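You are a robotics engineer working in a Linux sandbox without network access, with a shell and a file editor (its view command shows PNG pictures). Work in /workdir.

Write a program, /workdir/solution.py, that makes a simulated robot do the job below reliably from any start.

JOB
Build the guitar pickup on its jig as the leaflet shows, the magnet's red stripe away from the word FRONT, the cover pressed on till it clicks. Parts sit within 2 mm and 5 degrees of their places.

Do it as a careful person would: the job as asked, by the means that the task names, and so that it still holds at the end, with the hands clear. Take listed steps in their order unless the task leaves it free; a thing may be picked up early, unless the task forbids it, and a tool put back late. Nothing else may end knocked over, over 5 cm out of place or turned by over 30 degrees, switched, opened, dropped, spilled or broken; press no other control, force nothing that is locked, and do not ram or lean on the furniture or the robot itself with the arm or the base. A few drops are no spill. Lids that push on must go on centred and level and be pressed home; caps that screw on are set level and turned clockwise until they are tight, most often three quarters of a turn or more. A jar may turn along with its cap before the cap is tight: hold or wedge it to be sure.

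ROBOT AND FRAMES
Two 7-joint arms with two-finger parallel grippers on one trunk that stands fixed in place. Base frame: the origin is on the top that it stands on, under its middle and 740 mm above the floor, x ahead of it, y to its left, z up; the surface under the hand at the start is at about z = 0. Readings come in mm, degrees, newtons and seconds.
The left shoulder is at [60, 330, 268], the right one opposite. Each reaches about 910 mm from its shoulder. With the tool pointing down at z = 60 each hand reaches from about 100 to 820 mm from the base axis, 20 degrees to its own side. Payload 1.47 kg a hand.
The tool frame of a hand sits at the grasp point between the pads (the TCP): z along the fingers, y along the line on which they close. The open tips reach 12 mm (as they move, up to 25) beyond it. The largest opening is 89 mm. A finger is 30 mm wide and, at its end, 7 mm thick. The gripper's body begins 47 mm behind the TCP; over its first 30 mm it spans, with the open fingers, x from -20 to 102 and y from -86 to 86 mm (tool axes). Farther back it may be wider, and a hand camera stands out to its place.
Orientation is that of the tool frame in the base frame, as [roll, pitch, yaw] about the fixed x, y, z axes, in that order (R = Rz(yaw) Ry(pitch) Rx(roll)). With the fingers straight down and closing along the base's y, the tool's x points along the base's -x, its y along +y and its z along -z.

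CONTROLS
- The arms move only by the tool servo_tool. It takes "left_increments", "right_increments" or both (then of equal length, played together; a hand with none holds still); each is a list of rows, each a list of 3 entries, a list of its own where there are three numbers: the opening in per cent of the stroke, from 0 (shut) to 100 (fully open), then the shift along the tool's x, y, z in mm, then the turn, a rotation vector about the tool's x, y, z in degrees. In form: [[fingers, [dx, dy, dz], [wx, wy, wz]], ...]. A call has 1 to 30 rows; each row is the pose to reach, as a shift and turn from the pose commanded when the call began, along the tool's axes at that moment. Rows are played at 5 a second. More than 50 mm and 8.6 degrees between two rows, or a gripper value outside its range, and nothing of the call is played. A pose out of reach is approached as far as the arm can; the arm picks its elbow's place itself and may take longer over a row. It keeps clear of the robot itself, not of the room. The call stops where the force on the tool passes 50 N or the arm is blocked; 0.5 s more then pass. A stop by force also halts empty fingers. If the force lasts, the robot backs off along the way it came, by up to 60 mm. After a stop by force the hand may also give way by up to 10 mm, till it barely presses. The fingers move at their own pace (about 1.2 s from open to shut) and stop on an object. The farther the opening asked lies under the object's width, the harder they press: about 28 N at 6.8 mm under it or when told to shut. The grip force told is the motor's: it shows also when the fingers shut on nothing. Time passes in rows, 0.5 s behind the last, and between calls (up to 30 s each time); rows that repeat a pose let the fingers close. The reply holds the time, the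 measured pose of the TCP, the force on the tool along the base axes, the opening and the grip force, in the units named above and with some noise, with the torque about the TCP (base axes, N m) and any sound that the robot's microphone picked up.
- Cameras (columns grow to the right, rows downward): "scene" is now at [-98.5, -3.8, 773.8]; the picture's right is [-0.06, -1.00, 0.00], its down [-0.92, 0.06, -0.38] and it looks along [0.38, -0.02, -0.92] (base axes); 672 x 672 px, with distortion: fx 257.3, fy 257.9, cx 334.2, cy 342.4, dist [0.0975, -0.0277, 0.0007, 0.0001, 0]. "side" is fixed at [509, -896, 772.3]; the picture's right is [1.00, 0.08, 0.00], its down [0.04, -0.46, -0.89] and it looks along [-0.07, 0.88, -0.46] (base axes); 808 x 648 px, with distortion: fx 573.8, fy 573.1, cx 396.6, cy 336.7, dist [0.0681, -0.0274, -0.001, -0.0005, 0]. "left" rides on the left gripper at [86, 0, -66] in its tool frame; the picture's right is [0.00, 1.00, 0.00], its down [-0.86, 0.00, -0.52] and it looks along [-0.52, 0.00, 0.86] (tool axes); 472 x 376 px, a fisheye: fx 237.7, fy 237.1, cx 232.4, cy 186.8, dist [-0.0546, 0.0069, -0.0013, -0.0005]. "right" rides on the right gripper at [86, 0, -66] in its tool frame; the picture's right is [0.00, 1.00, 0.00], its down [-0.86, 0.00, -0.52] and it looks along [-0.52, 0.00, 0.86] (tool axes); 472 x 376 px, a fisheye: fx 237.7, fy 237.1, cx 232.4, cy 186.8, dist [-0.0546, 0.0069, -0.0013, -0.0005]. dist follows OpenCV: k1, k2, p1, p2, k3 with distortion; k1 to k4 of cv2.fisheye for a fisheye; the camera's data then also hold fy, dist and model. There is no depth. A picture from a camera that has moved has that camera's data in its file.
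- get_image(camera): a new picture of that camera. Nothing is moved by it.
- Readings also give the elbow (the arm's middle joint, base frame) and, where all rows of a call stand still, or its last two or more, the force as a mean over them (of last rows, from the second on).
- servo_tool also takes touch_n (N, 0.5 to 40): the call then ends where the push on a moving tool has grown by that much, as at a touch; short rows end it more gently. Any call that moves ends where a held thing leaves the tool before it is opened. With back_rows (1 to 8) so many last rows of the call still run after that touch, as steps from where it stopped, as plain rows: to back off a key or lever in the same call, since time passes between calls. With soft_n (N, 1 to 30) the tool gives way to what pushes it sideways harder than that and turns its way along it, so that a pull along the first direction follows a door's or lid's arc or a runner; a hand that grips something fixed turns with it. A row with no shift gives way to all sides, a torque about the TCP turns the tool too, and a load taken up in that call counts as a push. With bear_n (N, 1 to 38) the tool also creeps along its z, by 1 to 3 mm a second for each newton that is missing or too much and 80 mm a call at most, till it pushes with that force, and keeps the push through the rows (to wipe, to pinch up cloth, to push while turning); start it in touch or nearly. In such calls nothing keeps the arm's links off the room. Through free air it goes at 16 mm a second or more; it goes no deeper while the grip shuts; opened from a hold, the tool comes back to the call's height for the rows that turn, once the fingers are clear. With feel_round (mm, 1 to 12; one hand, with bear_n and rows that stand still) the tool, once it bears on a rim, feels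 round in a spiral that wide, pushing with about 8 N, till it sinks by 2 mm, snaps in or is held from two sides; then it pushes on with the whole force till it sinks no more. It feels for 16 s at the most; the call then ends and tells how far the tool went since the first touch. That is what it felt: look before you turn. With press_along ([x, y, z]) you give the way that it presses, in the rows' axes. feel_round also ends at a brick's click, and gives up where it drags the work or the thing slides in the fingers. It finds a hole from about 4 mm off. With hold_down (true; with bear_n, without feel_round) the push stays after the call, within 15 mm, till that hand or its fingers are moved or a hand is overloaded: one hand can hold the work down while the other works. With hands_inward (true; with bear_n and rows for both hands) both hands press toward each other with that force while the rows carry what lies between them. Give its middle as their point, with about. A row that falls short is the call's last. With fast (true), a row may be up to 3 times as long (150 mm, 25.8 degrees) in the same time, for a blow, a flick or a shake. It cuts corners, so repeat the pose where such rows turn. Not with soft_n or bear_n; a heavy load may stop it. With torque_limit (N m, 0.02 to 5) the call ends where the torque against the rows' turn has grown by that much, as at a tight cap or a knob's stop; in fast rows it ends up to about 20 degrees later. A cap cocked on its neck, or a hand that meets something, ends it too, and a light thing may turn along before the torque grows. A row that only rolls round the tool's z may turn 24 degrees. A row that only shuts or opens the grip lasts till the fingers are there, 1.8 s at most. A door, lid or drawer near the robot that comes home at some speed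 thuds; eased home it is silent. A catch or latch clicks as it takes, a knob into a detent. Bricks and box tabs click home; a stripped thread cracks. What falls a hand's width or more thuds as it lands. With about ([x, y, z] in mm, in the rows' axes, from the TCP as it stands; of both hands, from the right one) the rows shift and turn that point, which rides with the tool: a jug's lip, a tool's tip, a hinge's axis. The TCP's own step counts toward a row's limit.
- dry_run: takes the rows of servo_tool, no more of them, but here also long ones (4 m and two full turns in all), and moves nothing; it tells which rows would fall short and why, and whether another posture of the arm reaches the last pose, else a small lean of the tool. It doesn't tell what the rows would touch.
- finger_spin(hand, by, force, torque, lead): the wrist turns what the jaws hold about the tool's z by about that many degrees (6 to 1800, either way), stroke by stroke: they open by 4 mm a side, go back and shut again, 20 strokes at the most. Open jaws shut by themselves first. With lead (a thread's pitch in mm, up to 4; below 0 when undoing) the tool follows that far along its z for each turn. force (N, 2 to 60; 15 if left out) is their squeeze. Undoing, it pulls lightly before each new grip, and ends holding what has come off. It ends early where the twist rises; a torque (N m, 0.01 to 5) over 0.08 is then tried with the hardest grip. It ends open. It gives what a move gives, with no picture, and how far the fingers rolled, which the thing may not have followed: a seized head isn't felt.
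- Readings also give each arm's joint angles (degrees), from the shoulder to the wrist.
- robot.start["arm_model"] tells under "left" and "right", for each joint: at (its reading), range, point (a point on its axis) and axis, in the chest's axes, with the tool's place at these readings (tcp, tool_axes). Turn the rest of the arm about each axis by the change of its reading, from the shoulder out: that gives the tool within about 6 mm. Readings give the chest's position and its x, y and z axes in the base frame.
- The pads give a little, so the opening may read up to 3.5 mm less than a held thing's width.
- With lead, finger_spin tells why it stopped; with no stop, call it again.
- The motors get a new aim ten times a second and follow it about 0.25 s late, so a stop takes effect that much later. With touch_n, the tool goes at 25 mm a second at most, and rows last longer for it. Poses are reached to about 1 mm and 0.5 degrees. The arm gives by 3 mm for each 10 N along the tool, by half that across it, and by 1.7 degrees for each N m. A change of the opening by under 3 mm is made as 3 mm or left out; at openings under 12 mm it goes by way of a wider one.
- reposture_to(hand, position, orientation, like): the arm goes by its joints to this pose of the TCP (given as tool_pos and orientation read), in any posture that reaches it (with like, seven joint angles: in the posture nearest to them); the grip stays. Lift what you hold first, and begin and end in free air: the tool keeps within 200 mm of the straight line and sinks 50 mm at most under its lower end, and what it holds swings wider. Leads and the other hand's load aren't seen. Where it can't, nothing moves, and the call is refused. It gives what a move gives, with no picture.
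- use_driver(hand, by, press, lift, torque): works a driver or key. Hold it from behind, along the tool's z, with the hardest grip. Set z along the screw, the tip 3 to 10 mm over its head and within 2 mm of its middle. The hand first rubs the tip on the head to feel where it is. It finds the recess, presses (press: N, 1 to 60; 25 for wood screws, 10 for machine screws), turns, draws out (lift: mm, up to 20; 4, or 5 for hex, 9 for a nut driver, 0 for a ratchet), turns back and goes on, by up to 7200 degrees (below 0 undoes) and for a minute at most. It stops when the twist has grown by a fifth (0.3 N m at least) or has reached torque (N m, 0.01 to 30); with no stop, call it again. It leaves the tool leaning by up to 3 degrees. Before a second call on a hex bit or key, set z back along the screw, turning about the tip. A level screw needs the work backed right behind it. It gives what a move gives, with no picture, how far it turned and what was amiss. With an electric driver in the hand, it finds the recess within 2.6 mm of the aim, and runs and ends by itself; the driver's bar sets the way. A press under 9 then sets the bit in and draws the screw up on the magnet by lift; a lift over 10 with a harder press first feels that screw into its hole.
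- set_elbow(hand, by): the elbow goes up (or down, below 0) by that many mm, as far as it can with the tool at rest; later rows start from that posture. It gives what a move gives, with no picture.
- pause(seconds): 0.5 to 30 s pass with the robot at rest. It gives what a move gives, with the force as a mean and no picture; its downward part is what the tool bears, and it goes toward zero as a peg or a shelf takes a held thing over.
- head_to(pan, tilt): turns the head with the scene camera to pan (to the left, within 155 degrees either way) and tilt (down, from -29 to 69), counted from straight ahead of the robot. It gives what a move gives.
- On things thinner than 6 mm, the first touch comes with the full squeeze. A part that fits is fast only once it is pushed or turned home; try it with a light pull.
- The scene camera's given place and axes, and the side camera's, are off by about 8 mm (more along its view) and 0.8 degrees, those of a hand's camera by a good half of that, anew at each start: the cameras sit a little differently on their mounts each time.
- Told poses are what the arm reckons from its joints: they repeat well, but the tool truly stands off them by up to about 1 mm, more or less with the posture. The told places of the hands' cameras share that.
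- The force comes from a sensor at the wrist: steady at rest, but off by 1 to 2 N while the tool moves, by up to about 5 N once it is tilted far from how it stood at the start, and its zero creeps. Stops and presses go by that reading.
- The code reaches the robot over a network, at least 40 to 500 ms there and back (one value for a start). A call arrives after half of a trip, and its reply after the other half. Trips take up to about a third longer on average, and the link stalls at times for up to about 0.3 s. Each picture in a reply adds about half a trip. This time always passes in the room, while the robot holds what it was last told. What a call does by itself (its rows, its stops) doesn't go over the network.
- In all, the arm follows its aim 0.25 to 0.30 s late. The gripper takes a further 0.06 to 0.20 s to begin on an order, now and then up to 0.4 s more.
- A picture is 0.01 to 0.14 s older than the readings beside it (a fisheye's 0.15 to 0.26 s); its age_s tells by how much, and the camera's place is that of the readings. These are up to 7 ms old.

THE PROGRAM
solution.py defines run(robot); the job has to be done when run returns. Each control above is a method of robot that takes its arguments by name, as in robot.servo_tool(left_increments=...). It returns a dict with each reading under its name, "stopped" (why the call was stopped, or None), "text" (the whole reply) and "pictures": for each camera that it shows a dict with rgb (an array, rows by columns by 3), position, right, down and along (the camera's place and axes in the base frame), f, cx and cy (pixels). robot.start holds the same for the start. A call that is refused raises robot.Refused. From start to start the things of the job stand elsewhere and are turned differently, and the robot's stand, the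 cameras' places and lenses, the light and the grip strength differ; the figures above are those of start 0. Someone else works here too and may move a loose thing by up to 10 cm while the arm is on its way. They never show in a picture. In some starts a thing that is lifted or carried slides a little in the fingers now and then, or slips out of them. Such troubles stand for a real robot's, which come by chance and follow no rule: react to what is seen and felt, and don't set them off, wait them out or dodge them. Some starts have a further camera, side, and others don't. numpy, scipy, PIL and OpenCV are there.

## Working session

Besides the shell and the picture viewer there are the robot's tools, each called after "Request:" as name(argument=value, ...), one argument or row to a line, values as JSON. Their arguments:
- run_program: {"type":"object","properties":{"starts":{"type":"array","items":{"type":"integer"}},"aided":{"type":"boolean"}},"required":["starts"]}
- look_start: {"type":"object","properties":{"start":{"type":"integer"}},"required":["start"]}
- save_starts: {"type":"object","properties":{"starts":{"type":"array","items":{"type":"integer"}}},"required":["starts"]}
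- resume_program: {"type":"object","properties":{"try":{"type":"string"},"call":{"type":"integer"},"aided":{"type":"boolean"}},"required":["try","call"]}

Start 0 reads:
t: 0.0
left_tool_pos: [359.2, 155.7, 337.3]
left_orientation: [180.0, 0.0, 179.9]
left_force: [0.0, 0.0, 0.0]
left_torque: [0.0, 0.0, 0.0]
left_gripper_width: 88.8
left_gripper_force: 0.0
left_joint angles: [61.6, -28.8, -23.9, 123.4, -11.3, 83.4, -138.4]
left_elbow: [32.0, 427.0, 548.0]
right_tool_pos: [443.5, -131.6, 283.9]
right_orientation: [-180.0, 0.0, 180.0]
right_force: [0.0, 0.0, 0.0]
right_torque: [0.0, 0.0, 0.0]
right_gripper_width: 88.8
right_gripper_force: 0.2
right_joint angles: [54.2, -9.9, -24.9, 117.3, -4.4, 71.7, -149.0]
right_elbow: [76.0, -346.0, 564.8]
chest position: [-0.1, -0.0, 268.0]
chest axes: [[1.0, -0.0004, 0.0], [0.0004, 1.0, 0.0], [0.0, 0.0, 1.0]]
head pan, tilt: [-3.6, 67.4]
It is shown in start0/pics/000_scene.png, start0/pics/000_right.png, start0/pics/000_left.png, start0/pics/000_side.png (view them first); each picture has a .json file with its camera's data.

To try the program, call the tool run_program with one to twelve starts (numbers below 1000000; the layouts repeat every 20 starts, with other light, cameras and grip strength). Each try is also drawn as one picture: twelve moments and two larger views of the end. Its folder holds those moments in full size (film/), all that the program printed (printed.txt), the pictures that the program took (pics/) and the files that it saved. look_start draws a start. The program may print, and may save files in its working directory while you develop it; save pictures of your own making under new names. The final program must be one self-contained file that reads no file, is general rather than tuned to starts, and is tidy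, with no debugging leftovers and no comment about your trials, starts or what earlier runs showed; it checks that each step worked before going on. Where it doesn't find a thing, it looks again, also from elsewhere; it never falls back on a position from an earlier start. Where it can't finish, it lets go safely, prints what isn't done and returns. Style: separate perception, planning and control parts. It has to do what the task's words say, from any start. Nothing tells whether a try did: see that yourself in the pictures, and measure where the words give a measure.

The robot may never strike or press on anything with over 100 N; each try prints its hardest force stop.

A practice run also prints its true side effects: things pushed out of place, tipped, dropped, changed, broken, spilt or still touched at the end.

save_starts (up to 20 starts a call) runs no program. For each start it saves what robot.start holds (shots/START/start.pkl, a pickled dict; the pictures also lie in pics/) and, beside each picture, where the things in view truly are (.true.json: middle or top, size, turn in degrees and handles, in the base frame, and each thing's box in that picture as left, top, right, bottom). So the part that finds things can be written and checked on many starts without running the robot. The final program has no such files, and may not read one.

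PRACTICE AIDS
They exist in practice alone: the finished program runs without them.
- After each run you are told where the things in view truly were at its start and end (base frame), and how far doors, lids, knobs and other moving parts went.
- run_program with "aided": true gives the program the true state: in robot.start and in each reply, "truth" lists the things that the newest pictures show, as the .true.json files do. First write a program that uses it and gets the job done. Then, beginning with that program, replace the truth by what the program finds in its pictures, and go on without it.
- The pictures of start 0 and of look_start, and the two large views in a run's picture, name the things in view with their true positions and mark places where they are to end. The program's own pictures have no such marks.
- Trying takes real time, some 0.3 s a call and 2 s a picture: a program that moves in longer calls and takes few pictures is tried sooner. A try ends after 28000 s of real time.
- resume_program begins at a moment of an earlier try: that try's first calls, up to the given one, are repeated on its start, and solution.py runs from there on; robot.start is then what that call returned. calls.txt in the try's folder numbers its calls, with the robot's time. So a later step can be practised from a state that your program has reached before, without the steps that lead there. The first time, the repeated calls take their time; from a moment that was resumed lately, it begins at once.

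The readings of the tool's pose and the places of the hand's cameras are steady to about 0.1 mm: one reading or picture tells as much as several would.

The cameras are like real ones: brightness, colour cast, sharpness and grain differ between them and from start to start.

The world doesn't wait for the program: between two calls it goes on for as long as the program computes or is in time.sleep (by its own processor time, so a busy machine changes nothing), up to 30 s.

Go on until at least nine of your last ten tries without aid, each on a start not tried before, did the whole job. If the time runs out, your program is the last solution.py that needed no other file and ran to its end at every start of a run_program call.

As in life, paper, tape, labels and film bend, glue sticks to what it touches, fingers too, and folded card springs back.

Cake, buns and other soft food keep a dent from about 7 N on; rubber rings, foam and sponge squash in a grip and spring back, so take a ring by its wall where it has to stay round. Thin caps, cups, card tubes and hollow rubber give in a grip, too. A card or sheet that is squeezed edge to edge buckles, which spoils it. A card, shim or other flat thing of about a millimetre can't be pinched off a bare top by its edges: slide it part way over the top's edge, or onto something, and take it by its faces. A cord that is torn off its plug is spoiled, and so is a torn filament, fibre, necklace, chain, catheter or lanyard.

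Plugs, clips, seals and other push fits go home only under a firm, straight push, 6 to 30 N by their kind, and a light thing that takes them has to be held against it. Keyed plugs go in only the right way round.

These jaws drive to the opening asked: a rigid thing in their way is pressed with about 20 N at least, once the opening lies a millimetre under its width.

```bash
cd /workdir; ls -laR . | head -50; cat start0/pics/*.json; nproc; free -g; python3 -V; pip list 2>/dev/null | head -50
```

```text
.:
total 16
drwxr-xr-x  4 agent agent 4096 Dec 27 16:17 .
drwxr-xr-x 22 root  root  4096 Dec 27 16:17 ..
drwxr-xr-x  2 agent agent 4096 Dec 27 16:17 pics
drwxr-xr-x  3 agent agent 4096 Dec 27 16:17 start0

./pics:
total 8
drwxr-xr-x 2 agent agent 4096 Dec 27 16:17 .
drwxr-xr-x 4 agent agent 4096 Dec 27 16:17 ..

./start0:
total 12
drwxr-xr-x 3 agent agent 4096 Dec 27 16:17 .
drwxr-xr-x 4 agent agent 4096 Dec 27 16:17 ..
drwxr-xr-x 2 agent agent 4096 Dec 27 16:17 pics

./start0/pics:
total 1812
drwxr-xr-x 2 agent agent   4096 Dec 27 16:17 .
drwxr-xr-x 3 agent agent   4096 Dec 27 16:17 ..
-rw-r--r-- 1 agent agent    268 Jan  1  1970 000_left.json
-rw-r--r-- 1 agent agent 263960 Jan  1  1970 000_left.png
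-rw-r--r-- 1 agent agent    273 Jan  1  1970 000_right.json
-rw-r--r-- 1 agent agent 269058 Jan  1  1970 000_right.png
-rw-r--r-- 1 agent agent    270 Jan  1  1970 000_scene.json
-rw-r--r-- 1 agent agent 587391 Jan  1  1970 000_scene.png
-rw-r--r-- 1 agent agent    272 Jan  1  1970 000_side.json
-rw-r--r-- 1 agent agent 703116 Jan  1  1970 000_side.png
{"position": [273.0, 155.6, 403.1], "right": [0.0025, 1.0, -0.0015], "down": [0.856, -0.0014, 0.517], "along": [0.517, -0.0026, -0.856], "f": 237.7, "cx": 232.4, "cy": 186.8, "fy": 237.1, "dist": [-0.0546, 0.0069, -0.0013, -0.0005], "model": "fisheye", "age_s": 0.191}{"position": [357.6, -132.7, 350.3], "right": [0.0004, 1.0, -0.0004], "down": [0.8564, -0.0002, 0.5164], "along": [0.5164, -0.0005, -0.8564], "f": 237.7, "cx": 232.4, "cy": 186.8, "fy": 237.1, "dist": [-0.0546, 0.0069, -0.0013, -0.0005], "model": "fisheye", "age_s": 0.235}{"position": [-98.5, -3.8, 773.8], "right": [-0.0639, -0.998, 0.0], "down": [-0.9216, 0.059, -0.3837], "along": [0.383, -0.0245, -0.9234], "f": 257.3, "cx": 334.2, "cy": 342.4, "fy": 257.9, "dist": [0.0975, -0.0277, 0.0007, 0.0001, 0], "model": "radial", "age_s": 0.037}{"position": [509.0, -896.0, 772.3], "right": [0.9969, 0.0785, 0.0], "down": [0.0362, -0.46, -0.8872], "along": [-0.0696, 0.8845, -0.4614], "f": 573.8, "cx": 396.6, "cy": 336.7, "fy": 573.1, "dist": [0.0681, -0.0274, -0.001, -0.0005, 0], "model": "radial", "age_s": 0.022}2
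               total        used        free      shared  buff/cache   available
Mem:               3           0           3           0           0           3
Swap:              0           0           0
Python 3.13.15
```

View /workdir/start0/pics/000_scene.png

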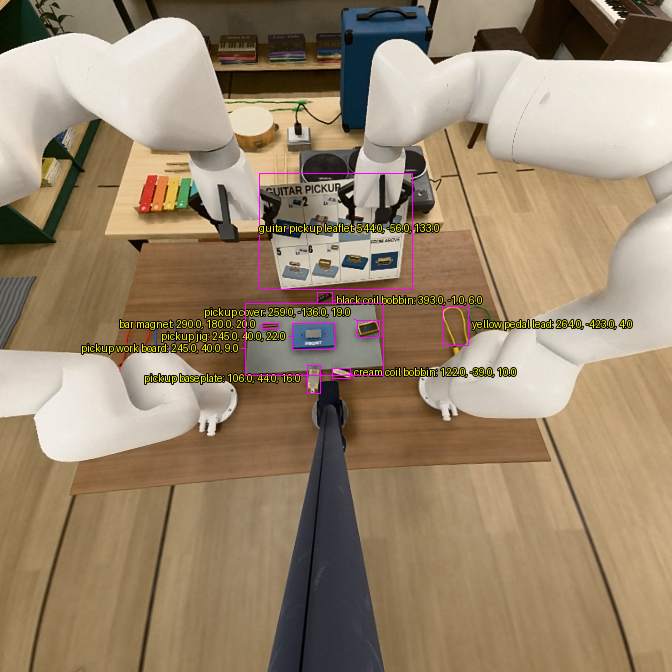

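View /workdir/start0/pics/000_right.png

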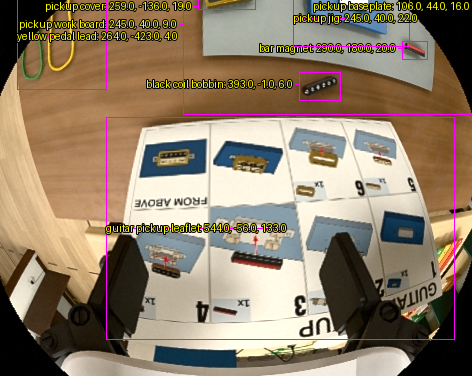

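View /workdir/start0/pics/000_left.png

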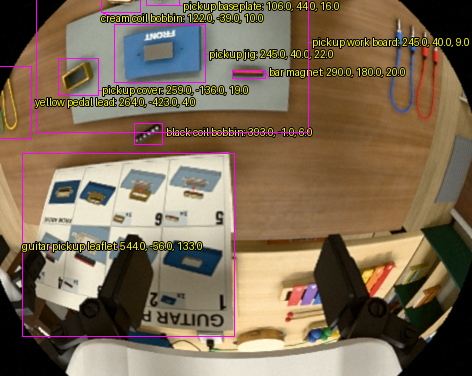

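View /workdir/start0/pics/000_side.png

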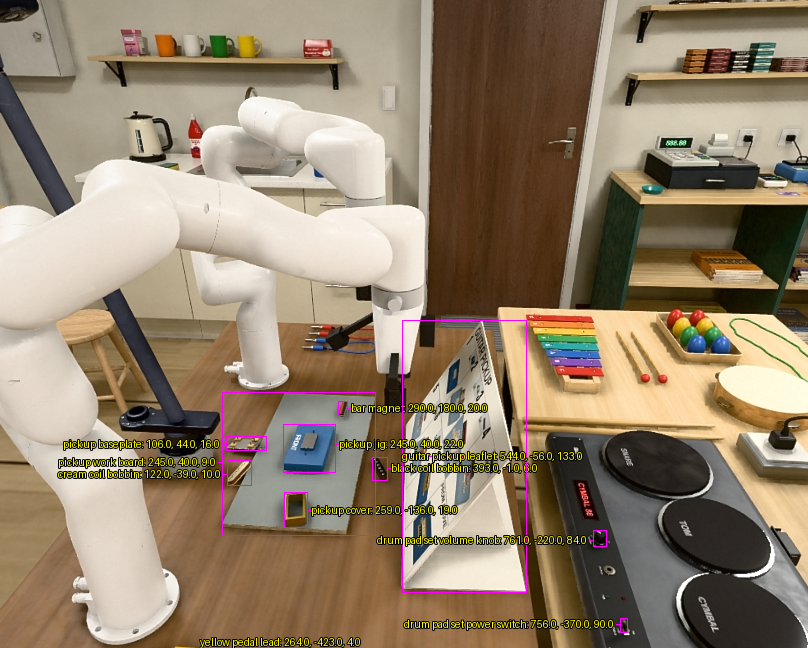

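Request:
save_starts(
  starts=[0,1,2,3,4,5,6,7,8,9,10,11,12,13,14,15,16,17,18,19],
)

```text
shots/0: start.pkl, pics/000_scene.true.json, pics/000_right.true.json, pics/000_left.true.json, pics/000_side.true.json
shots/1: start.pkl, pics/000_scene.true.json, pics/000_right.true.json, pics/000_left.true.json, pics/000_side.true.json
shots/2: start.pkl, pics/000_scene.true.json, pics/000_right.true.json, pics/000_left.true.json, pics/000_side.true.json
shots/3: start.pkl, pics/000_scene.true.json, pics/000_right.true.json, pics/000_left.true.json, pics/000_side.true.json
shots/4: start.pkl, pics/000_scene.true.json, pics/000_right.true.json, pics/000_left.true.json, pics/000_side.true.json
shots/5: start.pkl, pics/000_scene.true.json, pics/000_right.true.json, pics/000_left.true.json, pics/000_side.true.json
shots/6: start.pkl, pics/000_scene.true.json, pics/000_right.true.json, pics/000_left.true.json, pics/000_side.true.json
shots/7: start.pkl, pics/000_scene.true.json, pics/000_right.true.json, pics/000_left.true.json, pics/000_side.true.json
shots/8: start.pkl, pics/000_scene.true.json, pics/000_right.true.json, pics/000_left.true.json, pics/000_side.true.json
shots/9: start.pkl, pics/000_scene.true.json, pics/000_right.true.json, pics/000_left.true.json, pics/000_side.true.json
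shots/10: start.pkl, pics/000_scene.true.json, pics/000_right.true.json, pics/000_left.true.json, pics/000_side.true.json
shots/11: start.pkl, pics/000_scene.true.json, pics/000_right.true.json, pics/000_left.true.json, pics/000_side.true.json
shots/12: start.pkl, pics/000_scene.true.json, pics/000_right.true.json, pics/000_left.true.json, pics/000_side.true.json
shots/13: start.pkl, pics/000_scene.true.json, pics/000_right.true.json, pics/000_left.true.json, pics/000_side.true.json
shots/14: start.pkl, pics/000_scene.true.json, pics/000_right.true.json, pics/000_left.true.json, pics/000_side.true.json
shots/15: start.pkl, pics/000_scene.true.json, pics/000_right.true.json, pics/000_left.true.json, pics/000_side.true.json
shots/16: start.pkl, pics/000_scene.true.json, pics/000_right.true.json, pics/000_left.true.json, pics/000_side.true.json
shots/17: start.pkl, pics/000_scene.true.json, pics/000_right.true.json, pics/000_left.true.json, pics/000_side.true.json
shots/18: start.pkl, pics/000_scene.true.json, pics/000_right.true.json, pics/000_left.true.json, pics/000_side.true.json
shots/19: start.pkl, pics/000_scene.true.json, pics/000_right.true.json, pics/000_left.true.json, pics/000_side.true.json
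```

```bash
cd /workdir; ls shots/0 shots/0/pics; cat shots/0/pics/000_scene.true.json; echo; python3 -c "
import pickle,pprint
d=pickle.load(open('shots/0/start.pkl','rb'))
for k,v in d.items():
    if k=='pictures':
        for c,p in v.items(): print(c,{a:(b if a!='rgb' else b.shape) for a,b in p.items()})
    else: print(k, pprint.pformat(v,width=200))
"; python3 -c "
import numpy, scipy, cv2, PIL; print(numpy.__version__, scipy.__version__, cv2.__version__, PIL.__version__)
import matplotlib"
```

```text
shots/0:
pics
start.pkl

shots/0/pics:
000_left.json
000_left.png
000_left.true.json
000_right.json
000_right.png
000_right.true.json
000_scene.json
000_scene.png
000_scene.true.json
000_side.json
000_side.png
000_side.true.json
{"time_s": 0.0, "things": [{"name": "pickup baseplate", "centre": [106.0, 44.0, 16.0], "size": [85.0, 32.0, 22.0], "yaw": -9.0, "tilt": 7, "foot_top_z": [0.0, 32.0], "box": [307, 365, 320, 393]}, {"name": "bar magnet", "centre": [290.0, 180.0, 20.0], "size": [50.0, 11.0, 5.0], "yaw": 90.0, "tilt": 0, "foot_top_z": [17.0, 22.0], "box": [262, 323, 278, 328]}, {"name": "black coil bobbin", "centre": [393.0, -1.0, 6.0], "size": [58.0, 15.0, 11.0], "yaw": -63.0, "tilt": 0, "foot_top_z": [0.0, 11.0], "box": [317, 292, 332, 303]}, {"name": "cream coil bobbin", "centre": [122.0, -39.0, 10.0], "size": [58.0, 15.0, 11.0], "yaw": 69.0, "tilt": 19, "foot_top_z": [-1.0, 21.0], "box": [332, 368, 350, 378]}, {"name": "pickup cover", "centre": [259.0, -136.0, 19.0], "size": [64.0, 36.0, 19.0], "yaw": 103.0, "tilt": 0, "foot_top_z": [9.0, 28.0], "box": [357, 320, 379, 337]}, {"name": "guitar pickup leaflet", "centre": [544.0, -56.0, 133.0], "size": [420.0, 193.0, 265.0], "yaw": -87.0, "tilt": 0, "foot_top_z": [0.0, 265.0], "box": [259, 173, 412, 289]}, {"name":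 "pickup jig", "centre": [245.0, 40.0, 22.0], "size": [130.0, 80.0, 26.0], "yaw": -90.0, "tilt": 0, "foot_top_z": [9.0, 35.0], "box": [292, 323, 334, 349]}, {"name": "pickup work board", "centre": [245.0, 40.0, 9.0], "size": [420.0, 220.0, 17.0], "yaw": -90.0, "tilt": 0, "foot_top_z": [0.0, 17.0], "box": [245, 303, 383, 375]}, {"name": "drum pad set volume knob", "centre": [761.0, -220.0, 84.0], "handles": [[761.0, -220.0, 86.0]], "moves": "turns", "axis": [0.0, 0.0, -1.0], "pivot": [761.0, -220.0, 75.0], "now": 0.0, "shut_open": [0.0, 270.0]}, {"name": "drum pad set power switch", "centre": [756.0, -370.0, 90.0], "handles": [[754.0, -370.0, 94.0]], "moves": "turns", "axis": [0.0, 1.0, 0.0], "pivot": [760.0, -370.0, 77.0], "now": -0.0, "shut_open": [0.0, 36.0]}, {"name": "yellow pedal lead", "centre": [264.0, -423.0, 4.0], "corners": [[190.0, -444.0, 7.0], [320.0, -447.0, 3.0], [319.0, -400.0, 3.0], [190.0, -402.0, 7.0]], "top_z": 7.0, "box": [442, 306, 468, 345]}]}
stopped None
text ('t: 0.0\n'
 'left_tool_pos: [359.2, 155.7, 337.3]\n'
 'left_orientation: [180.0, 0.0, 179.9]\n'
 'left_force: [0.0, 0.0, 0.0]\n'
 'left_torque: [0.0, 0.0, 0.0]\n'
 'left_gripper_width: 88.8\n'
 'left_gripper_force: 0.0\n'
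 'left_joint angles: [61.6, -28.8, -23.9, 123.4, -11.3, 83.4, -138.4]\n'
 'left_elbow: [32.0, 427.0, 548.0]\n'
 'right_tool_pos: [443.5, -131.6, 283.9]\n'
 'right_orientation: [-180.0, 0.0, 180.0]\n'
 'right_force: [0.0, 0.0, 0.0]\n'
 'right_torque: [0.0, 0.0, 0.0]\n'
 'right_gripper_width: 88.8\n'
 'right_gripper_force: 0.2\n'
 'right_joint angles: [54.2, -9.9, -24.9, 117.3, -4.4, 71.7, -149.0]\n'
 'right_elbow: [76.0, -346.0, 564.8]\n'
 'chest position: [-0.1, -0.0, 268.0]\n'
 'chest axes: [[1.0, -0.0004, 0.0], [0.0004, 1.0, 0.0], [0.0, 0.0, 1.0]]\n'
 'head pan, tilt: [-3.6, 67.4]')
t 0.0
left_tool_pos [359.2, 155.7, 337.3]
left_orientation [180.0, 0.0, 179.9]
left_force [0.0, 0.0, 0.0]
left_torque [0.0, 0.0, 0.0]
left_gripper_width 88.8
left_gripper_force 0.0
left_joint angles [61.6, -28.8, -23.9, 123.4, -11.3, 83.4, -138.4]
left_elbow [32.0, 427.0, 548.0]
right_tool_pos [443.5, -131.6, 283.9]
right_orientation [-180.0, 0.0, 180.0]
right_force [0.0, 0.0, 0.0]
right_torque [0.0, 0.0, 0.0]
right_gripper_width 88.8
right_gripper_force 0.2
right_joint angles [54.2, -9.9, -24.9, 117.3, -4.4, 71.7, -149.0]
right_elbow [76.0, -346.0, 564.8]
chest position [-0.1, -0.0, 268.0]
chest axes [[1.0, -0.0004, 0.0], [0.0004, 1.0, 0.0], [0.0, 0.0, 1.0]]
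head pan, tilt [-3.6, 67.4]
scene {'position': array([-98.5,  -3.8, 773.8]), 'right': array([-0.0639, -0.998 ,  0.    ]), 'down': array([-0.9216,  0.059 , -0.3837]), 'along': array([ 0.383 , -0.0245, -0.9234]), 'f': 257.3, 'cx': 334.2, 'cy': 342.4, 'fy': 257.9, 'dist': array([ 0.0975, -0.0277,  0.0007,  0.0001,  0.    ]), 'model': 'radial', 'age_s': 0.037, 'rgb': (672, 672, 3)}
right {'position': array([ 357.6, -132.7,  350.3]), 'right': array([ 4.e-04,  1.e+00, -4.e-04]), 'down': array([ 8.564e-01, -2.000e-04,  5.164e-01]), 'along': array([ 5.164e-01, -5.000e-04, -8.564e-01]), 'f': 237.7, 'cx': 232.4, 'cy': 186.8, 'fy': 237.1, 'dist': array([-0.0546,  0.0069, -0.0013, -0.0005]), 'model': 'fisheye', 'age_s': 0.235, 'rgb': (376, 472, 3)}
left {'position': array([273. , 155.6, 403.1]), 'right': array([ 0.0025,  1.    , -0.0015]), 'down': array([ 0.856 , -0.0014,  0.517 ]), 'along': array([ 0.517 , -0.0026, -0.856 ]), 'f': 237.7, 'cx': 232.4, 'cy': 186.8, 'fy': 237.1, 'dist': array([-0.0546,  0.0069, -0.0013, -0.0005]), 'model': 'fisheye', 'age_s': 0.191, 'rgb': (376, 472, 3)}
side {'position': array([ 509. , -896. ,  772.3]), 'right': array([0.9969, 0.0785, 0.    ]), 'down': array([ 0.0362, -0.46  , -0.8872]), 'along': array([-0.0696,  0.8845, -0.4614]), 'f': 573.8, 'cx': 396.6, 'cy': 336.7, 'fy': 573.1, 'dist': array([ 0.0681, -0.0274, -0.001 , -0.0005,  0.    ]), 'model': 'radial', 'age_s': 0.022, 'rgb': (648, 808, 3)}
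arm_model {'left': {'at': [61.64, -28.83, -23.93, 123.42, -11.35, 83.36, -138.41],
          'axis': [[0.0, 0.0, -1.0], [0.88, 0.4749, 0.0], [0.229, -0.4244, -0.8761], [0.6356, 0.7468, -0.1956], [-0.7415, 0.6611, 0.1147], [0.6655, 0.7464, -0.0001], [-0.0007, 0.0008, 1.0]],
          'point': [[60.0, 330.0, 0.0], [60.0, 330.0, 0.0], [-7.1, 454.3, 256.7], [31.6, 427.5, 279.9], [302.2, 206.6, 316.1], [302.2, 206.6, 316.1], [359.0, 156.0, 219.1]],
          'range': [[-175.0, 175.0], [-116.0, 118.0], [-175.0, 175.0], [-3.0, 181.0], [-175.0, 175.0], [-95.0, 178.0], [-175.0, 175.0]],
          'slides': [False, False, False, False, False, False, False],
          'tcp': [359.1, 155.8, 69.4],
          'tool_axes': [[-1.0, 0.0022, -0.0007], [0.0022, 1.0, -0.0008], [0.0007, -0.0008, -1.0]]},
 'right': {'at': [54.19, -9.88, -24.89, 117.33, -4.36, 71.67, -148.98],
           'axis': [[0.0, 0.0, 1.0], [-0.8109, 0.5851, 0.0], [-0.1004, -0.1392, 0.9852], [-0.493, 0.867, 0.0722], [0.8138, 0.4889, -0.3141], [-0.515, 0.8572, 0.0001], [0.0003, 0.0003, -1.0]],
           'point': [[60.0, -330.0, 0.0], [60.0, -330.0, 0.0], [30.6, -370.8, 288.7], [75.9, -345.7, 296.9], [378.5, -170.8, 262.7], [378.5, -170.8, 262.7], [443.7, -131.6, 165.7]],
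           'range': [[-175.0, 175.0], [-116.0, 118.0], [-175.0, 175.0], [-3.0, 181.0], [-175.0, 175.0], [-95.0, 178.0], [-175.0, 175.0]],
           'slides': [False, False, False, False, False, False, False],
           'tcp': [443.7, -131.6, 15.9],
           'tool_axes': [[-1.0, 0.0004, -0.0003], [0.0004, 1.0, 0.0003], [0.0003, 0.0003, -1.0]]}}
2.3.5 1.16.1 4.12.0 12.3.0Traceback (most recent call last):
  File "<string>", line 3, in <module>
    import matplotlib
ModuleNotFoundError: No module named 'matplotlib'
```

```bash
cd /workdir; python3 -c "
import json,pickle
for s in range(20):
    d=pickle.load(open(f'shots/{s}/start.pkl','rb'))
    print('---',s,d['left_tool_pos'],d['right_tool_pos'],d['left_orientation'],d['head pan, tilt'],list(d['pictures']), d['pictures']['scene']['position'])
    seen=set()
    for c in d['pictures']:
      for t in json.load(open(f'shots/{s}/pics/000_{c}.true.json'))['things']:
        if t['name'] in seen: continue
        seen.add(t['name'])
        if 'size' in t and ('pickup' in t['name'] or 'bobbin' in t['name'] or 'magnet' in t['name']): print('  ',t['name'][:22].ljust(22),t['centre'],t['size'],t['yaw'],t['tilt'],t['foot_top_z'])
    print('   ',[n for n in seen if not ('pickup' in n or 'bobbin' in n or 'magnet' in n)])
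"
```

```text
--- 0 [359.2, 155.7, 337.3] [443.5, -131.6, 283.9] [180.0, 0.0, 179.9] [-3.6, 67.4] ['scene', 'right', 'left', 'side'] [-98.5  -3.8 773.8]
   pickup baseplate       [106.0, 44.0, 16.0] [85.0, 32.0, 22.0] -9.0 7 [0.0, 32.0]
   bar magnet             [290.0, 180.0, 20.0] [50.0, 11.0, 5.0] 90.0 0 [17.0, 22.0]
   black coil bobbin      [393.0, -1.0, 6.0] [58.0, 15.0, 11.0] -63.0 0 [0.0, 11.0]
   cream coil bobbin      [122.0, -39.0, 10.0] [58.0, 15.0, 11.0] 69.0 19 [-1.0, 21.0]
   pickup cover           [259.0, -136.0, 19.0] [64.0, 36.0, 19.0] 103.0 0 [9.0, 28.0]
   guitar pickup leaflet  [544.0, -56.0, 133.0] [420.0, 193.0, 265.0] -87.0 0 [0.0, 265.0]
   pickup jig             [245.0, 40.0, 22.0] [130.0, 80.0, 26.0] -90.0 0 [9.0, 35.0]
   pickup work board      [245.0, 40.0, 9.0] [420.0, 220.0, 17.0] -90.0 0 [0.0, 17.0]
    ['yellow pedal lead', 'drum pad set volume knob', 'drum pad set power switch']
--- 1 [433.8, 163.5, 256.6] [407.1, -219.6, 256.7] [179.9, 0.1, 179.9] [-1.1, 63.7] ['scene', 'right', 'left', 'side'] [-93.1  -1.3 778. ]
   pickup baseplate       [192.0, 174.0, 16.0] [85.0, 32.0, 22.0] 98.0 7 [0.0, 32.0]
   bar magnet             [340.0, 130.0, 20.0] [50.0, 11.0, 5.0] 90.0 0 [17.0, 22.0]
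   black coil bobbin      [403.0, -154.0, 15.0] [58.0, 15.0, 11.0] -109.0 0 [9.0, 20.0]
   cream coil bobbin      [200.0, -123.0, 15.0] [58.0, 15.0, 11.0] 101.0 0 [9.0, 20.0]
   pickup cover           [311.0, -155.0, 19.0] [64.0, 36.0, 19.0] 93.0 0 [9.0, 28.0]
   guitar pickup leaflet  [581.0, 59.0, 133.0] [420.0, 193.0, 265.0] -85.0 0 [0.0, 265.0]
   pickup jig             [295.0, -10.0, 22.0] [130.0, 80.0, 26.0] -90.0 0 [9.0, 35.0]
   pickup work board      [295.0, -10.0, 9.0] [420.0, 220.0, 17.0] -90.0 0 [0.0, 17.0]
    ['yellow patch plug', 'yellow pedal lead', 'green patch plug', 'drum pad set volume knob', 'blue pedal lead', 'blue patch plug', 'green pedal lead']
--- 2 [363.4, 286.9, 324.1] [459.8, -54.3, 356.6] [-180.0, 0.0, 179.9] [2.7, 65.6] ['scene', 'right', 'left', 'side'] [-95.8   3.1 775.9]
   pickup baseplate       [113.0, 228.0, 11.0] [85.0, 32.0, 22.0] -84.0 0 [0.0, 22.0]
   bar magnet             [290.0, 180.0, 20.0] [50.0, 11.0, 5.0] 90.0 0 [17.0, 22.0]
   black coil bobbin      [404.0, 150.0, 6.0] [58.0, 15.0, 11.0] 42.0 0 [0.0, 11.0]
   cream coil bobbin      [156.0, -131.0, 15.0] [58.0, 15.0, 11.0] 21.0 0 [9.0, 20.0]
   pickup cover           [243.0, -132.0, 19.0] [64.0, 36.0, 19.0] -56.0 0 [9.0, 28.0]
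   guitar pickup leaflet  [548.0, 63.0, 133.0] [420.0, 193.0, 265.0] -89.0 0 [0.0, 265.0]
   pickup jig             [245.0, 40.0, 22.0] [130.0, 80.0, 26.0] -90.0 0 [9.0, 35.0]
   pickup work board      [245.0, 40.0, 9.0] [420.0, 220.0, 17.0] -90.0 0 [0.0, 17.0]
    ['drum pad set volume knob', 'blue pedal lead', 'blue patch plug']
--- 3 [385.0, 318.9, 314.7] [457.2, -69.4, 253.3] [179.9, 0.1, 180.0] [-2.6, 60.1] ['scene', 'right', 'left', 'side'] [-88.3  -3.1 782.4]
   pickup baseplate       [189.0, 96.0, 16.0] [85.0, 32.0, 22.0] -2.0 7 [0.0, 32.0]
   bar magnet             [340.0, 230.0, 20.0] [50.0, 11.0, 5.0] 90.0 0 [17.0, 22.0]
   black coil bobbin      [378.0, 230.0, 15.0] [58.0, 15.0, 11.0] 110.0 0 [9.0, 20.0]
   cream coil bobbin      [259.0, -127.0, 12.0] [58.0, 15.0, 11.0] 23.0 25 [-1.0, 25.0]
   pickup cover           [297.0, -28.0, 19.0] [64.0, 36.0, 19.0] 45.0 0 [9.0, 28.0]
   guitar pickup leaflet  [576.0, 51.0, 133.0] [420.0, 193.0, 265.0] -81.0 0 [0.0, 265.0]
   pickup jig             [295.0, 90.0, 22.0] [130.0, 80.0, 26.0] -90.0 0 [9.0, 35.0]
   pickup work board      [295.0, 90.0, 9.0] [420.0, 220.0, 17.0] -90.0 0 [0.0, 17.0]
    ['yellow patch plug', 'yellow pedal lead', 'drum pad set volume knob', 'blue pedal lead', 'blue patch plug']
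--- 4 [419.3, 195.4, 291.3] [363.6, -145.6, 319.8] [-180.0, 0.1, -180.0] [5.9, 63.1] ['scene', 'right', 'left', 'side'] [-92.6   6.9 778.7]
   pickup baseplate       [206.0, 66.0, 20.0] [85.0, 32.0, 22.0] -121.0 0 [9.0, 31.0]
   bar magnet             [340.0, 130.0, 20.0] [50.0, 11.0, 5.0] 90.0 0 [17.0, 22.0]
   black coil bobbin      [456.0, -22.0, 6.0] [58.0, 15.0, 11.0] 4.0 0 [0.0, 11.0]
   cream coil bobbin      [208.0, -78.0, 15.0] [58.0, 15.0, 11.0] -134.0 0 [9.0, 20.0]
   pickup cover           [293.0, -150.0, 19.0] [64.0, 36.0, 19.0] -90.0 0 [9.0, 28.0]
   pickup jig             [295.0, -10.0, 22.0] [130.0, 80.0, 26.0] -90.0 0 [9.0, 35.0]
   guitar pickup leaflet  [610.0, -11.0, 133.0] [420.0, 193.0, 265.0] -92.0 0 [0.0, 265.0]
   pickup work board      [295.0, -10.0, 9.0] [420.0, 220.0, 17.0] -90.0 0 [0.0, 17.0]
    ['blue pedal lead', 'blue patch plug']
--- 5 [407.2, 219.6, 304.0] [447.2, -119.2, 283.1] [180.0, 0.0, -180.0] [-5.4, 63.8] ['scene', 'right', 'left', 'side'] [-93.6  -6.2 777.9]
   pickup baseplate       [232.0, 161.0, 20.0] [85.0, 32.0, 22.0] -127.0 0 [9.0, 31.0]
   bar magnet             [340.0, 130.0, 20.0] [50.0, 11.0, 5.0] 90.0 0 [17.0, 22.0]
   black coil bobbin      [433.0, -100.0, 6.0] [58.0, 15.0, 11.0] -63.0 0 [0.0, 11.0]
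   cream coil bobbin      [158.0, 103.0, 6.0] [58.0, 15.0, 11.0] -64.0 0 [0.0, 11.0]
   pickup cover           [312.0, -210.0, 19.0] [64.0, 36.0, 19.0] 146.0 0 [9.0, 28.0]
   guitar pickup leaflet  [592.0, -20.0, 133.0] [420.0, 193.0, 265.0] -94.0 0 [0.0, 265.0]
   pickup jig             [295.0, -10.0, 22.0] [130.0, 80.0, 26.0] -90.0 0 [9.0, 35.0]
   pickup work board      [295.0, -10.0, 9.0] [420.0, 220.0, 17.0] -90.0 0 [0.0, 17.0]
    ['drum pad set volume knob', 'blue pedal lead', 'blue patch plug', 'red pedal lead']
--- 6 [380.3, 263.5, 298.4] [379.9, -94.8, 299.0] [180.0, 0.0, 179.9] [3.9, 59.1] ['scene', 'right', 'left', 'side'] [-87.1   5.  783.7]
   pickup baseplate       [257.0, 217.0, 20.0] [85.0, 32.0, 22.0] 145.0 0 [9.0, 31.0]
   bar magnet             [340.0, 180.0, 20.0] [50.0, 11.0, 5.0] 90.0 0 [17.0, 22.0]
   black coil bobbin      [445.0, 166.0, 6.0] [58.0, 15.0, 11.0] 53.0 0 [0.0, 11.0]
   cream coil bobbin      [170.0, -75.0, 11.0] [58.0, 15.0, 11.0] -147.0 13 [-1.0, 23.0]
   pickup cover           [281.0, -130.0, 19.0] [64.0, 36.0, 19.0] -29.0 0 [9.0, 28.0]
   guitar pickup leaflet  [607.0, -14.0, 133.0] [420.0, 193.0, 265.0] -88.0 0 [0.0, 265.0]
   pickup jig             [295.0, 40.0, 22.0] [130.0, 80.0, 26.0] -90.0 0 [9.0, 35.0]
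   pickup work board      [295.0, 40.0, 9.0] [420.0, 220.0, 17.0] -90.0 0 [0.0, 17.0]
    ['yellow pedal lead', 'blue pedal lead', 'blue patch plug', 'red pedal lead']
--- 7 [357.5, 160.0, 330.1] [394.8, -240.8, 280.3] [179.9, 0.1, 179.9] [6.0, 60.1] ['scene', 'right', 'left', 'side'] [-88.7   7.5 782.3]
   pickup baseplate       [209.0, 136.0, 20.0] [85.0, 32.0, 22.0] 104.0 0 [9.0, 31.0]
   bar magnet             [340.0, 130.0, 20.0] [50.0, 11.0, 5.0] 90.0 0 [17.0, 22.0]
   black coil bobbin      [387.0, -185.0, 15.0] [58.0, 15.0, 11.0] -89.0 0 [9.0, 20.0]
   cream coil bobbin      [189.0, -51.0, 15.0] [58.0, 15.0, 11.0] -92.0 0 [9.0, 20.0]
   pickup cover           [293.0, -150.0, 19.0] [64.0, 36.0, 19.0] -90.0 0 [9.0, 28.0]
   guitar pickup leaflet  [563.0, -102.0, 133.0] [420.0, 193.0, 265.0] -100.0 0 [0.0, 265.0]
   pickup jig             [295.0, -10.0, 22.0] [130.0, 80.0, 26.0] -90.0 0 [9.0, 35.0]
   pickup work board      [295.0, -10.0, 9.0] [420.0, 220.0, 17.0] -90.0 0 [0.0, 17.0]
    ['yellow patch plug', 'yellow pedal lead', 'green patch plug', 'blue pedal lead', 'blue patch plug', 'green pedal lead']
--- 8 [371.7, 123.0, 342.3] [426.9, -179.0, 292.3] [180.0, 0.0, 179.9] [1.8, 63.4] ['scene', 'right', 'left', 'side'] [-92.7   2.2 778.4]
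   pickup baseplate       [181.0, -17.0, 16.0] [85.0, 32.0, 22.0] -3.0 7 [0.0, 32.0]
   bar magnet             [340.0, 130.0, 20.0] [50.0, 11.0, 5.0] 90.0 0 [17.0, 22.0]
   black coil bobbin      [445.0, 88.0, 6.0] [58.0, 15.0, 11.0] -130.0 0 [0.0, 11.0]
   cream coil bobbin      [166.0, -97.0, 7.0] [58.0, 15.0, 11.0] 81.0 90 [0.0, 15.0]
   pickup cover           [293.0, -150.0, 19.0] [64.0, 36.0, 19.0] -90.0 0 [9.0, 28.0]
   guitar pickup leaflet  [608.0, 5.0, 133.0] [420.0, 193.0, 265.0] -89.0 0 [0.0, 265.0]
   pickup jig             [295.0, -10.0, 22.0] [130.0, 80.0, 26.0] -90.0 0 [9.0, 35.0]
   pickup work board      [295.0, -10.0, 9.0] [420.0, 220.0, 17.0] -90.0 0 [0.0, 17.0]
    ['yellow patch plug', 'yellow pedal lead', 'drum pad set volume knob']
--- 9 [385.1, 256.0, 348.1] [375.6, -111.2, 313.9] [-179.9, 0.0, 179.8] [8.5, 64.9] ['scene', 'right', 'left', 'side'] [-95.4   9.6 776.6]
   pickup baseplate       [156.0, 56.0, 16.0] [85.0, 32.0, 22.0] -129.0 9 [-1.0, 32.0]
   bar magnet             [340.0, 230.0, 20.0] [50.0, 11.0, 5.0] 90.0 0 [17.0, 22.0]
   black coil bobbin      [438.0, 0.0, 6.0] [58.0, 15.0, 11.0] -95.0 0 [0.0, 11.0]
   cream coil bobbin      [313.0, -136.0, 6.0] [58.0, 15.0, 11.0] 24.0 0 [0.0, 11.0]
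   pickup cover           [283.0, -37.0, 19.0] [64.0, 36.0, 19.0] 16.0 0 [9.0, 28.0]
   guitar pickup leaflet  [586.0, 69.0, 133.0] [420.0, 193.0, 265.0] -93.0 0 [0.0, 265.0]
   pickup jig             [295.0, 90.0, 22.0] [130.0, 80.0, 26.0] -90.0 0 [9.0, 35.0]
   pickup work board      [295.0, 90.0, 9.0] [420.0, 220.0, 17.0] -90.0 0 [0.0, 17.0]
    ['yellow patch plug', 'yellow pedal lead']
--- 10 [379.2, 100.0, 327.0] [389.7, -249.6, 339.7] [180.0, 0.1, -180.0] [-11.3, 68.8] ['scene', 'right', 'left', 'side'] [-101.5  -11.7  772.4]
   pickup baseplate       [174.0, 37.0, 16.0] [85.0, 32.0, 22.0] -24.0 7 [0.0, 32.0]
   bar magnet             [340.0, 130.0, 20.0] [50.0, 11.0, 5.0] 90.0 0 [17.0, 22.0]
   black coil bobbin      [436.0, -181.0, 6.0] [58.0, 15.0, 11.0] 171.0 0 [0.0, 11.0]
   cream coil bobbin      [180.0, -44.0, 12.0] [58.0, 15.0, 11.0] -115.0 26 [-1.0, 26.0]
   pickup cover           [302.0, -196.0, 19.0] [64.0, 36.0, 19.0] -76.0 0 [9.0, 28.0]
   guitar pickup leaflet  [579.0, -15.0, 133.0] [420.0, 193.0, 265.0] -91.0 0 [0.0, 265.0]
   pickup jig             [295.0, -10.0, 22.0] [130.0, 80.0, 26.0] -90.0 0 [9.0, 35.0]
   pickup work board      [295.0, -10.0, 9.0] [420.0, 220.0, 17.0] -90.0 0 [0.0, 17.0]
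    ['yellow patch plug', 'yellow pedal lead']
--- 11 [431.6, 256.6, 310.4] [376.4, -108.3, 304.1] [180.0, 0.0, 180.0] [12.3, 63.1] ['scene', 'right', 'left', 'side'] [-93.9  14.5 778.7]
   pickup baseplate       [188.0, 73.0, 16.0] [85.0, 32.0, 22.0] -127.0 7 [0.0, 32.0]
   bar magnet             [340.0, 130.0, 20.0] [50.0, 11.0, 5.0] 90.0 0 [17.0, 22.0]
   black coil bobbin      [451.0, 35.0, 6.0] [58.0, 15.0, 11.0] -158.0 0 [0.0, 11.0]
   cream coil bobbin      [157.0, 215.0, 6.0] [58.0, 15.0, 11.0] -89.0 0 [0.0, 11.0]
   pickup cover           [293.0, -150.0, 19.0] [64.0, 36.0, 19.0] -90.0 0 [9.0, 28.0]
   pickup jig             [295.0, -10.0, 22.0] [130.0, 80.0, 26.0] -90.0 0 [9.0, 35.0]
   pickup work board      [295.0, -10.0, 9.0] [420.0, 220.0, 17.0] -90.0 0 [0.0, 17.0]
   guitar pickup leaflet  [595.0, 23.0, 133.0] [420.0, 193.0, 265.0] -91.0 0 [0.0, 265.0]
    ['blue pedal lead', 'blue patch plug', 'red pedal lead']
--- 12 [358.3, 158.1, 332.0] [347.8, -179.8, 328.9] [-180.0, 0.0, 180.0] [3.2, 66.3] ['scene', 'right', 'left', 'side'] [-96.9   3.5 775. ]
   pickup baseplate       [111.0, -11.0, 11.0] [85.0, 32.0, 22.0] -91.0 0 [0.0, 22.0]
   bar magnet             [290.0, 180.0, 20.0] [50.0, 11.0, 5.0] 90.0 0 [17.0, 22.0]
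   black coil bobbin      [383.0, -36.0, 6.0] [58.0, 15.0, 11.0] -67.0 0 [0.0, 11.0]
   cream coil bobbin      [118.0, -150.0, 6.0] [58.0, 15.0, 11.0] -110.0 0 [0.0, 11.0]
   pickup cover           [248.0, -112.0, 19.0] [64.0, 36.0, 19.0] -43.0 0 [9.0, 28.0]
   guitar pickup leaflet  [525.0, 130.0, 133.0] [420.0, 193.0, 265.0] -92.0 0 [0.0, 265.0]
   pickup jig             [245.0, 40.0, 22.0] [130.0, 80.0, 26.0] -90.0 0 [9.0, 35.0]
   pickup work board      [245.0, 40.0, 9.0] [420.0, 220.0, 17.0] -90.0 0 [0.0, 17.0]
    ['yellow patch plug', 'yellow pedal lead']
--- 13 [368.4, 133.6, 339.0] [414.3, -205.5, 283.6] [-180.0, 0.0, 179.9] [3.9, 68.5] ['scene', 'right', 'left', 'side'] [-100.1    4.2  772.7]
   pickup baseplate       [145.0, 38.0, 16.0] [85.0, 32.0, 22.0] -38.0 7 [0.0, 32.0]
   bar magnet             [290.0, 180.0, 20.0] [50.0, 11.0, 5.0] 90.0 0 [17.0, 22.0]
   black coil bobbin      [316.0, -150.0, 15.0] [58.0, 15.0, 11.0] 84.0 0 [9.0, 20.0]
   cream coil bobbin      [120.0, -72.0, 11.0] [58.0, 15.0, 11.0] -41.0 14 [-1.0, 23.0]
   pickup cover           [252.0, -153.0, 19.0] [64.0, 36.0, 19.0] -116.0 0 [9.0, 28.0]
   guitar pickup leaflet  [516.0, 34.0, 133.0] [420.0, 193.0, 265.0] -96.0 0 [0.0, 265.0]
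   pickup jig             [245.0, 40.0, 22.0] [130.0, 80.0, 26.0] -90.0 0 [9.0, 35.0]
   pickup work board      [245.0, 40.0, 9.0] [420.0, 220.0, 17.0] -90.0 0 [0.0, 17.0]
    ['yellow patch plug', 'yellow pedal lead', 'drum pad set volume knob', 'green pedal lead']
--- 14 [367.0, 136.0, 337.6] [411.2, -212.7, 321.8] [180.0, 0.0, 179.9] [5.3, 68.8] ['scene', 'right', 'left', 'side'] [-100.6    5.6  772.4]
   pickup baseplate       [87.0, 71.0, 16.0] [85.0, 32.0, 22.0] 22.0 7 [0.0, 32.0]
   bar magnet             [240.0, 180.0, 20.0] [50.0, 11.0, 5.0] 90.0 0 [17.0, 22.0]
   black coil bobbin      [355.0, -38.0, 6.0] [58.0, 15.0, 11.0] -110.0 0 [0.0, 11.0]
   cream coil bobbin      [145.0, -133.0, 15.0] [58.0, 15.0, 11.0] -107.0 0 [9.0, 20.0]
   pickup cover           [193.0, -100.0, 19.0] [64.0, 36.0, 19.0] -90.0 0 [9.0, 28.0]
   guitar pickup leaflet  [493.0, -16.0, 133.0] [420.0, 193.0, 265.0] -89.0 0 [0.0, 265.0]
   pickup jig             [195.0, 40.0, 22.0] [130.0, 80.0, 26.0] -90.0 0 [9.0, 35.0]
   pickup work board      [195.0, 40.0, 9.0] [420.0, 220.0, 17.0] -90.0 0 [0.0, 17.0]
    ['yellow pedal lead', 'drum pad set volume knob']
--- 15 [432.2, 165.0, 293.8] [418.9, -197.2, 282.9] [180.0, 0.0, 179.9] [-10.0, 61.6] ['scene', 'right', 'left', 'side'] [-91.3 -12.1 780.6]
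   pickup baseplate       [161.0, 25.0, 16.0] [85.0, 32.0, 22.0] -33.0 7 [0.0, 32.0]
   bar magnet             [340.0, 130.0, 20.0] [50.0, 11.0, 5.0] 90.0 0 [17.0, 22.0]
   black coil bobbin      [456.0, -62.0, 6.0] [58.0, 15.0, 11.0] -176.0 0 [0.0, 11.0]
   cream coil bobbin      [209.0, -82.0, 15.0] [58.0, 15.0, 11.0] 106.0 0 [9.0, 20.0]
   pickup cover           [305.0, -188.0, 19.0] [64.0, 36.0, 19.0] 26.0 0 [9.0, 28.0]
   guitar pickup leaflet  [605.0, -37.0, 133.0] [420.0, 193.0, 265.0] -92.0 0 [0.0, 265.0]
   pickup jig             [295.0, -10.0, 22.0] [130.0, 80.0, 26.0] -90.0 0 [9.0, 35.0]
   pickup work board      [295.0, -10.0, 9.0] [420.0, 220.0, 17.0] -90.0 0 [0.0, 17.0]
    ['yellow patch plug', 'yellow pedal lead', 'drum pad set volume knob', 'blue pedal lead', 'blue patch plug']
--- 16 [415.7, 204.0, 306.4] [374.7, -113.6, 295.7] [179.9, 0.0, 180.0] [14.4, 68.8] ['scene', 'right', 'left', 'side'] [-102.1   14.9  772.4]
   pickup baseplate       [161.0, 232.0, 11.0] [85.0, 32.0, 22.0] 63.0 3 [0.0, 23.0]
   bar magnet             [340.0, 180.0, 20.0] [50.0, 11.0, 5.0] 90.0 0 [17.0, 22.0]
   black coil bobbin      [454.0, -50.0, 6.0] [58.0, 15.0, 11.0] -133.0 0 [0.0, 11.0]
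   cream coil bobbin      [157.0, -154.0, 6.0] [58.0, 15.0, 11.0] 118.0 0 [0.0, 11.0]
   pickup cover           [285.0, -153.0, 19.0] [64.0, 36.0, 19.0] 6.0 0 [9.0, 28.0]
   guitar pickup leaflet  [604.0, -11.0, 133.0] [420.0, 193.0, 265.0] -91.0 0 [0.0, 265.0]
   pickup jig             [295.0, 40.0, 22.0] [130.0, 80.0, 26.0] -90.0 0 [9.0, 35.0]
   pickup work board      [295.0, 40.0, 9.0] [420.0, 220.0, 17.0] -90.0 0 [0.0, 17.0]
    ['yellow patch plug', 'yellow pedal lead', 'blue pedal lead']
--- 17 [452.9, 250.8, 285.4] [376.6, -106.8, 345.3] [180.0, 0.2, 180.0] [5.3, 68.8] ['scene', 'right', 'left', 'side'] [-100.6    5.6  772.4]
   pickup baseplate       [270.0, 139.0, 20.0] [85.0, 32.0, 22.0] 179.0 0 [9.0, 31.0]
   bar magnet             [340.0, 180.0, 20.0] [50.0, 11.0, 5.0] 90.0 0 [17.0, 22.0]
   black coil bobbin      [421.0, -154.0, 11.0] [58.0, 15.0, 11.0] 45.0 14 [-1.0, 22.0]
   cream coil bobbin      [200.0, 72.0, 15.0] [58.0, 15.0, 11.0] -169.0 0 [9.0, 20.0]
   pickup cover           [293.0, -100.0, 19.0] [64.0, 36.0, 19.0] -90.0 0 [9.0, 28.0]
   guitar pickup leaflet  [580.0, 98.0, 133.0] [420.0, 193.0, 265.0] -89.0 0 [0.0, 265.0]
   pickup jig             [295.0, 40.0, 22.0] [130.0, 80.0, 26.0] -90.0 0 [9.0, 35.0]
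   pickup work board      [295.0, 40.0, 9.0] [420.0, 220.0, 17.0] -90.0 0 [0.0, 17.0]
    ['blue pedal lead', 'blue patch plug']
--- 18 [467.6, 438.5, 260.0] [386.1, -64.8, 298.3] [179.8, 0.0, -179.7] [15.9, 63.5] ['scene', 'right', 'left', 'side'] [-95.4  18.4 778.2]
   pickup baseplate       [220.0, -69.0, 20.0] [85.0, 32.0, 22.0] 174.0 0 [9.0, 31.0]
   bar magnet             [340.0, 230.0, 20.0] [50.0, 11.0, 5.0] 90.0 0 [17.0, 22.0]
   black coil bobbin      [404.0, 213.0, 15.0] [58.0, 15.0, 11.0] -1.0 0 [9.0, 20.0]
   cream coil bobbin      [161.0, 219.0, 6.0] [58.0, 15.0, 11.0] -98.0 0 [0.0, 11.0]
   pickup cover           [317.0, -100.0, 19.0] [64.0, 36.0, 19.0] 145.0 0 [9.0, 28.0]
   pickup jig             [295.0, 90.0, 22.0] [130.0, 80.0, 26.0] -90.0 0 [9.0, 35.0]
   guitar pickup leaflet  [593.0, 94.0, 133.0] [420.0, 193.0, 265.0] -85.0 0 [0.0, 265.0]
   pickup work board      [295.0, 90.0, 9.0] [420.0, 220.0, 17.0] -90.0 0 [0.0, 17.0]
    ['yellow patch plug', 'red patch plug', 'yellow pedal lead', 'blue pedal lead', 'blue patch plug', 'red pedal lead']
--- 19 [399.9, 233.5, 328.0] [438.4, -150.3, 268.7] [-180.0, 0.0, 180.0] [-8.1, 65.1] ['scene', 'right', 'left', 'side'] [-95.7  -9.2 776.4]
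   pickup baseplate       [157.0, 96.0, 11.0] [85.0, 32.0, 22.0] -85.0 0 [0.0, 22.0]
   bar magnet             [340.0, 130.0, 20.0] [50.0, 11.0, 5.0] 90.0 0 [17.0, 22.0]
   black coil bobbin      [446.0, 56.0, 6.0] [58.0, 15.0, 11.0] 145.0 0 [0.0, 11.0]
   cream coil bobbin      [201.0, -10.0, 15.0] [58.0, 15.0, 11.0] -123.0 0 [9.0, 20.0]
   pickup cover           [293.0, -150.0, 19.0] [64.0, 36.0, 19.0] -90.0 0 [9.0, 28.0]
   pickup jig             [295.0, -10.0, 22.0] [130.0, 80.0, 26.0] -90.0 0 [9.0, 35.0]
   guitar pickup leaflet  [600.0, 64.0, 133.0] [420.0, 193.0, 265.0] -90.0 0 [0.0, 265.0]
   pickup work board      [295.0, -10.0, 9.0] [420.0, 220.0, 17.0] -90.0 0 [0.0, 17.0]
    ['yellow pedal lead', 'drum pad set volume knob', 'blue pedal lead', 'blue patch plug']
```

```bash
cd /workdir; mkdir -p v; python3 -c "
import pickle,cv2,numpy as np
ims=[]
for s in range(20):
    d=pickle.load(open(f'shots/{s}/start.pkl','rb'))
    im=d['pictures']['scene']['rgb'][130:430,170:500]
    ims.append(im)
g=np.vstack([np.hstack(ims[i*5:i*5+5]) for i in range(4)])
cv2.imwrite('v/a.png',g[...,::-1])
d=pickle.load(open(f'shots/0/start.pkl','rb'))
im=d['pictures']['right']['rgb'][::-1,::-1]
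cv2.imwrite('v/b.png',cv2.resize(im[...,::-1],None,fx=3,fy=3,interpolation=cv2.INTER_CUBIC))
"
```

```text
(no output)
```

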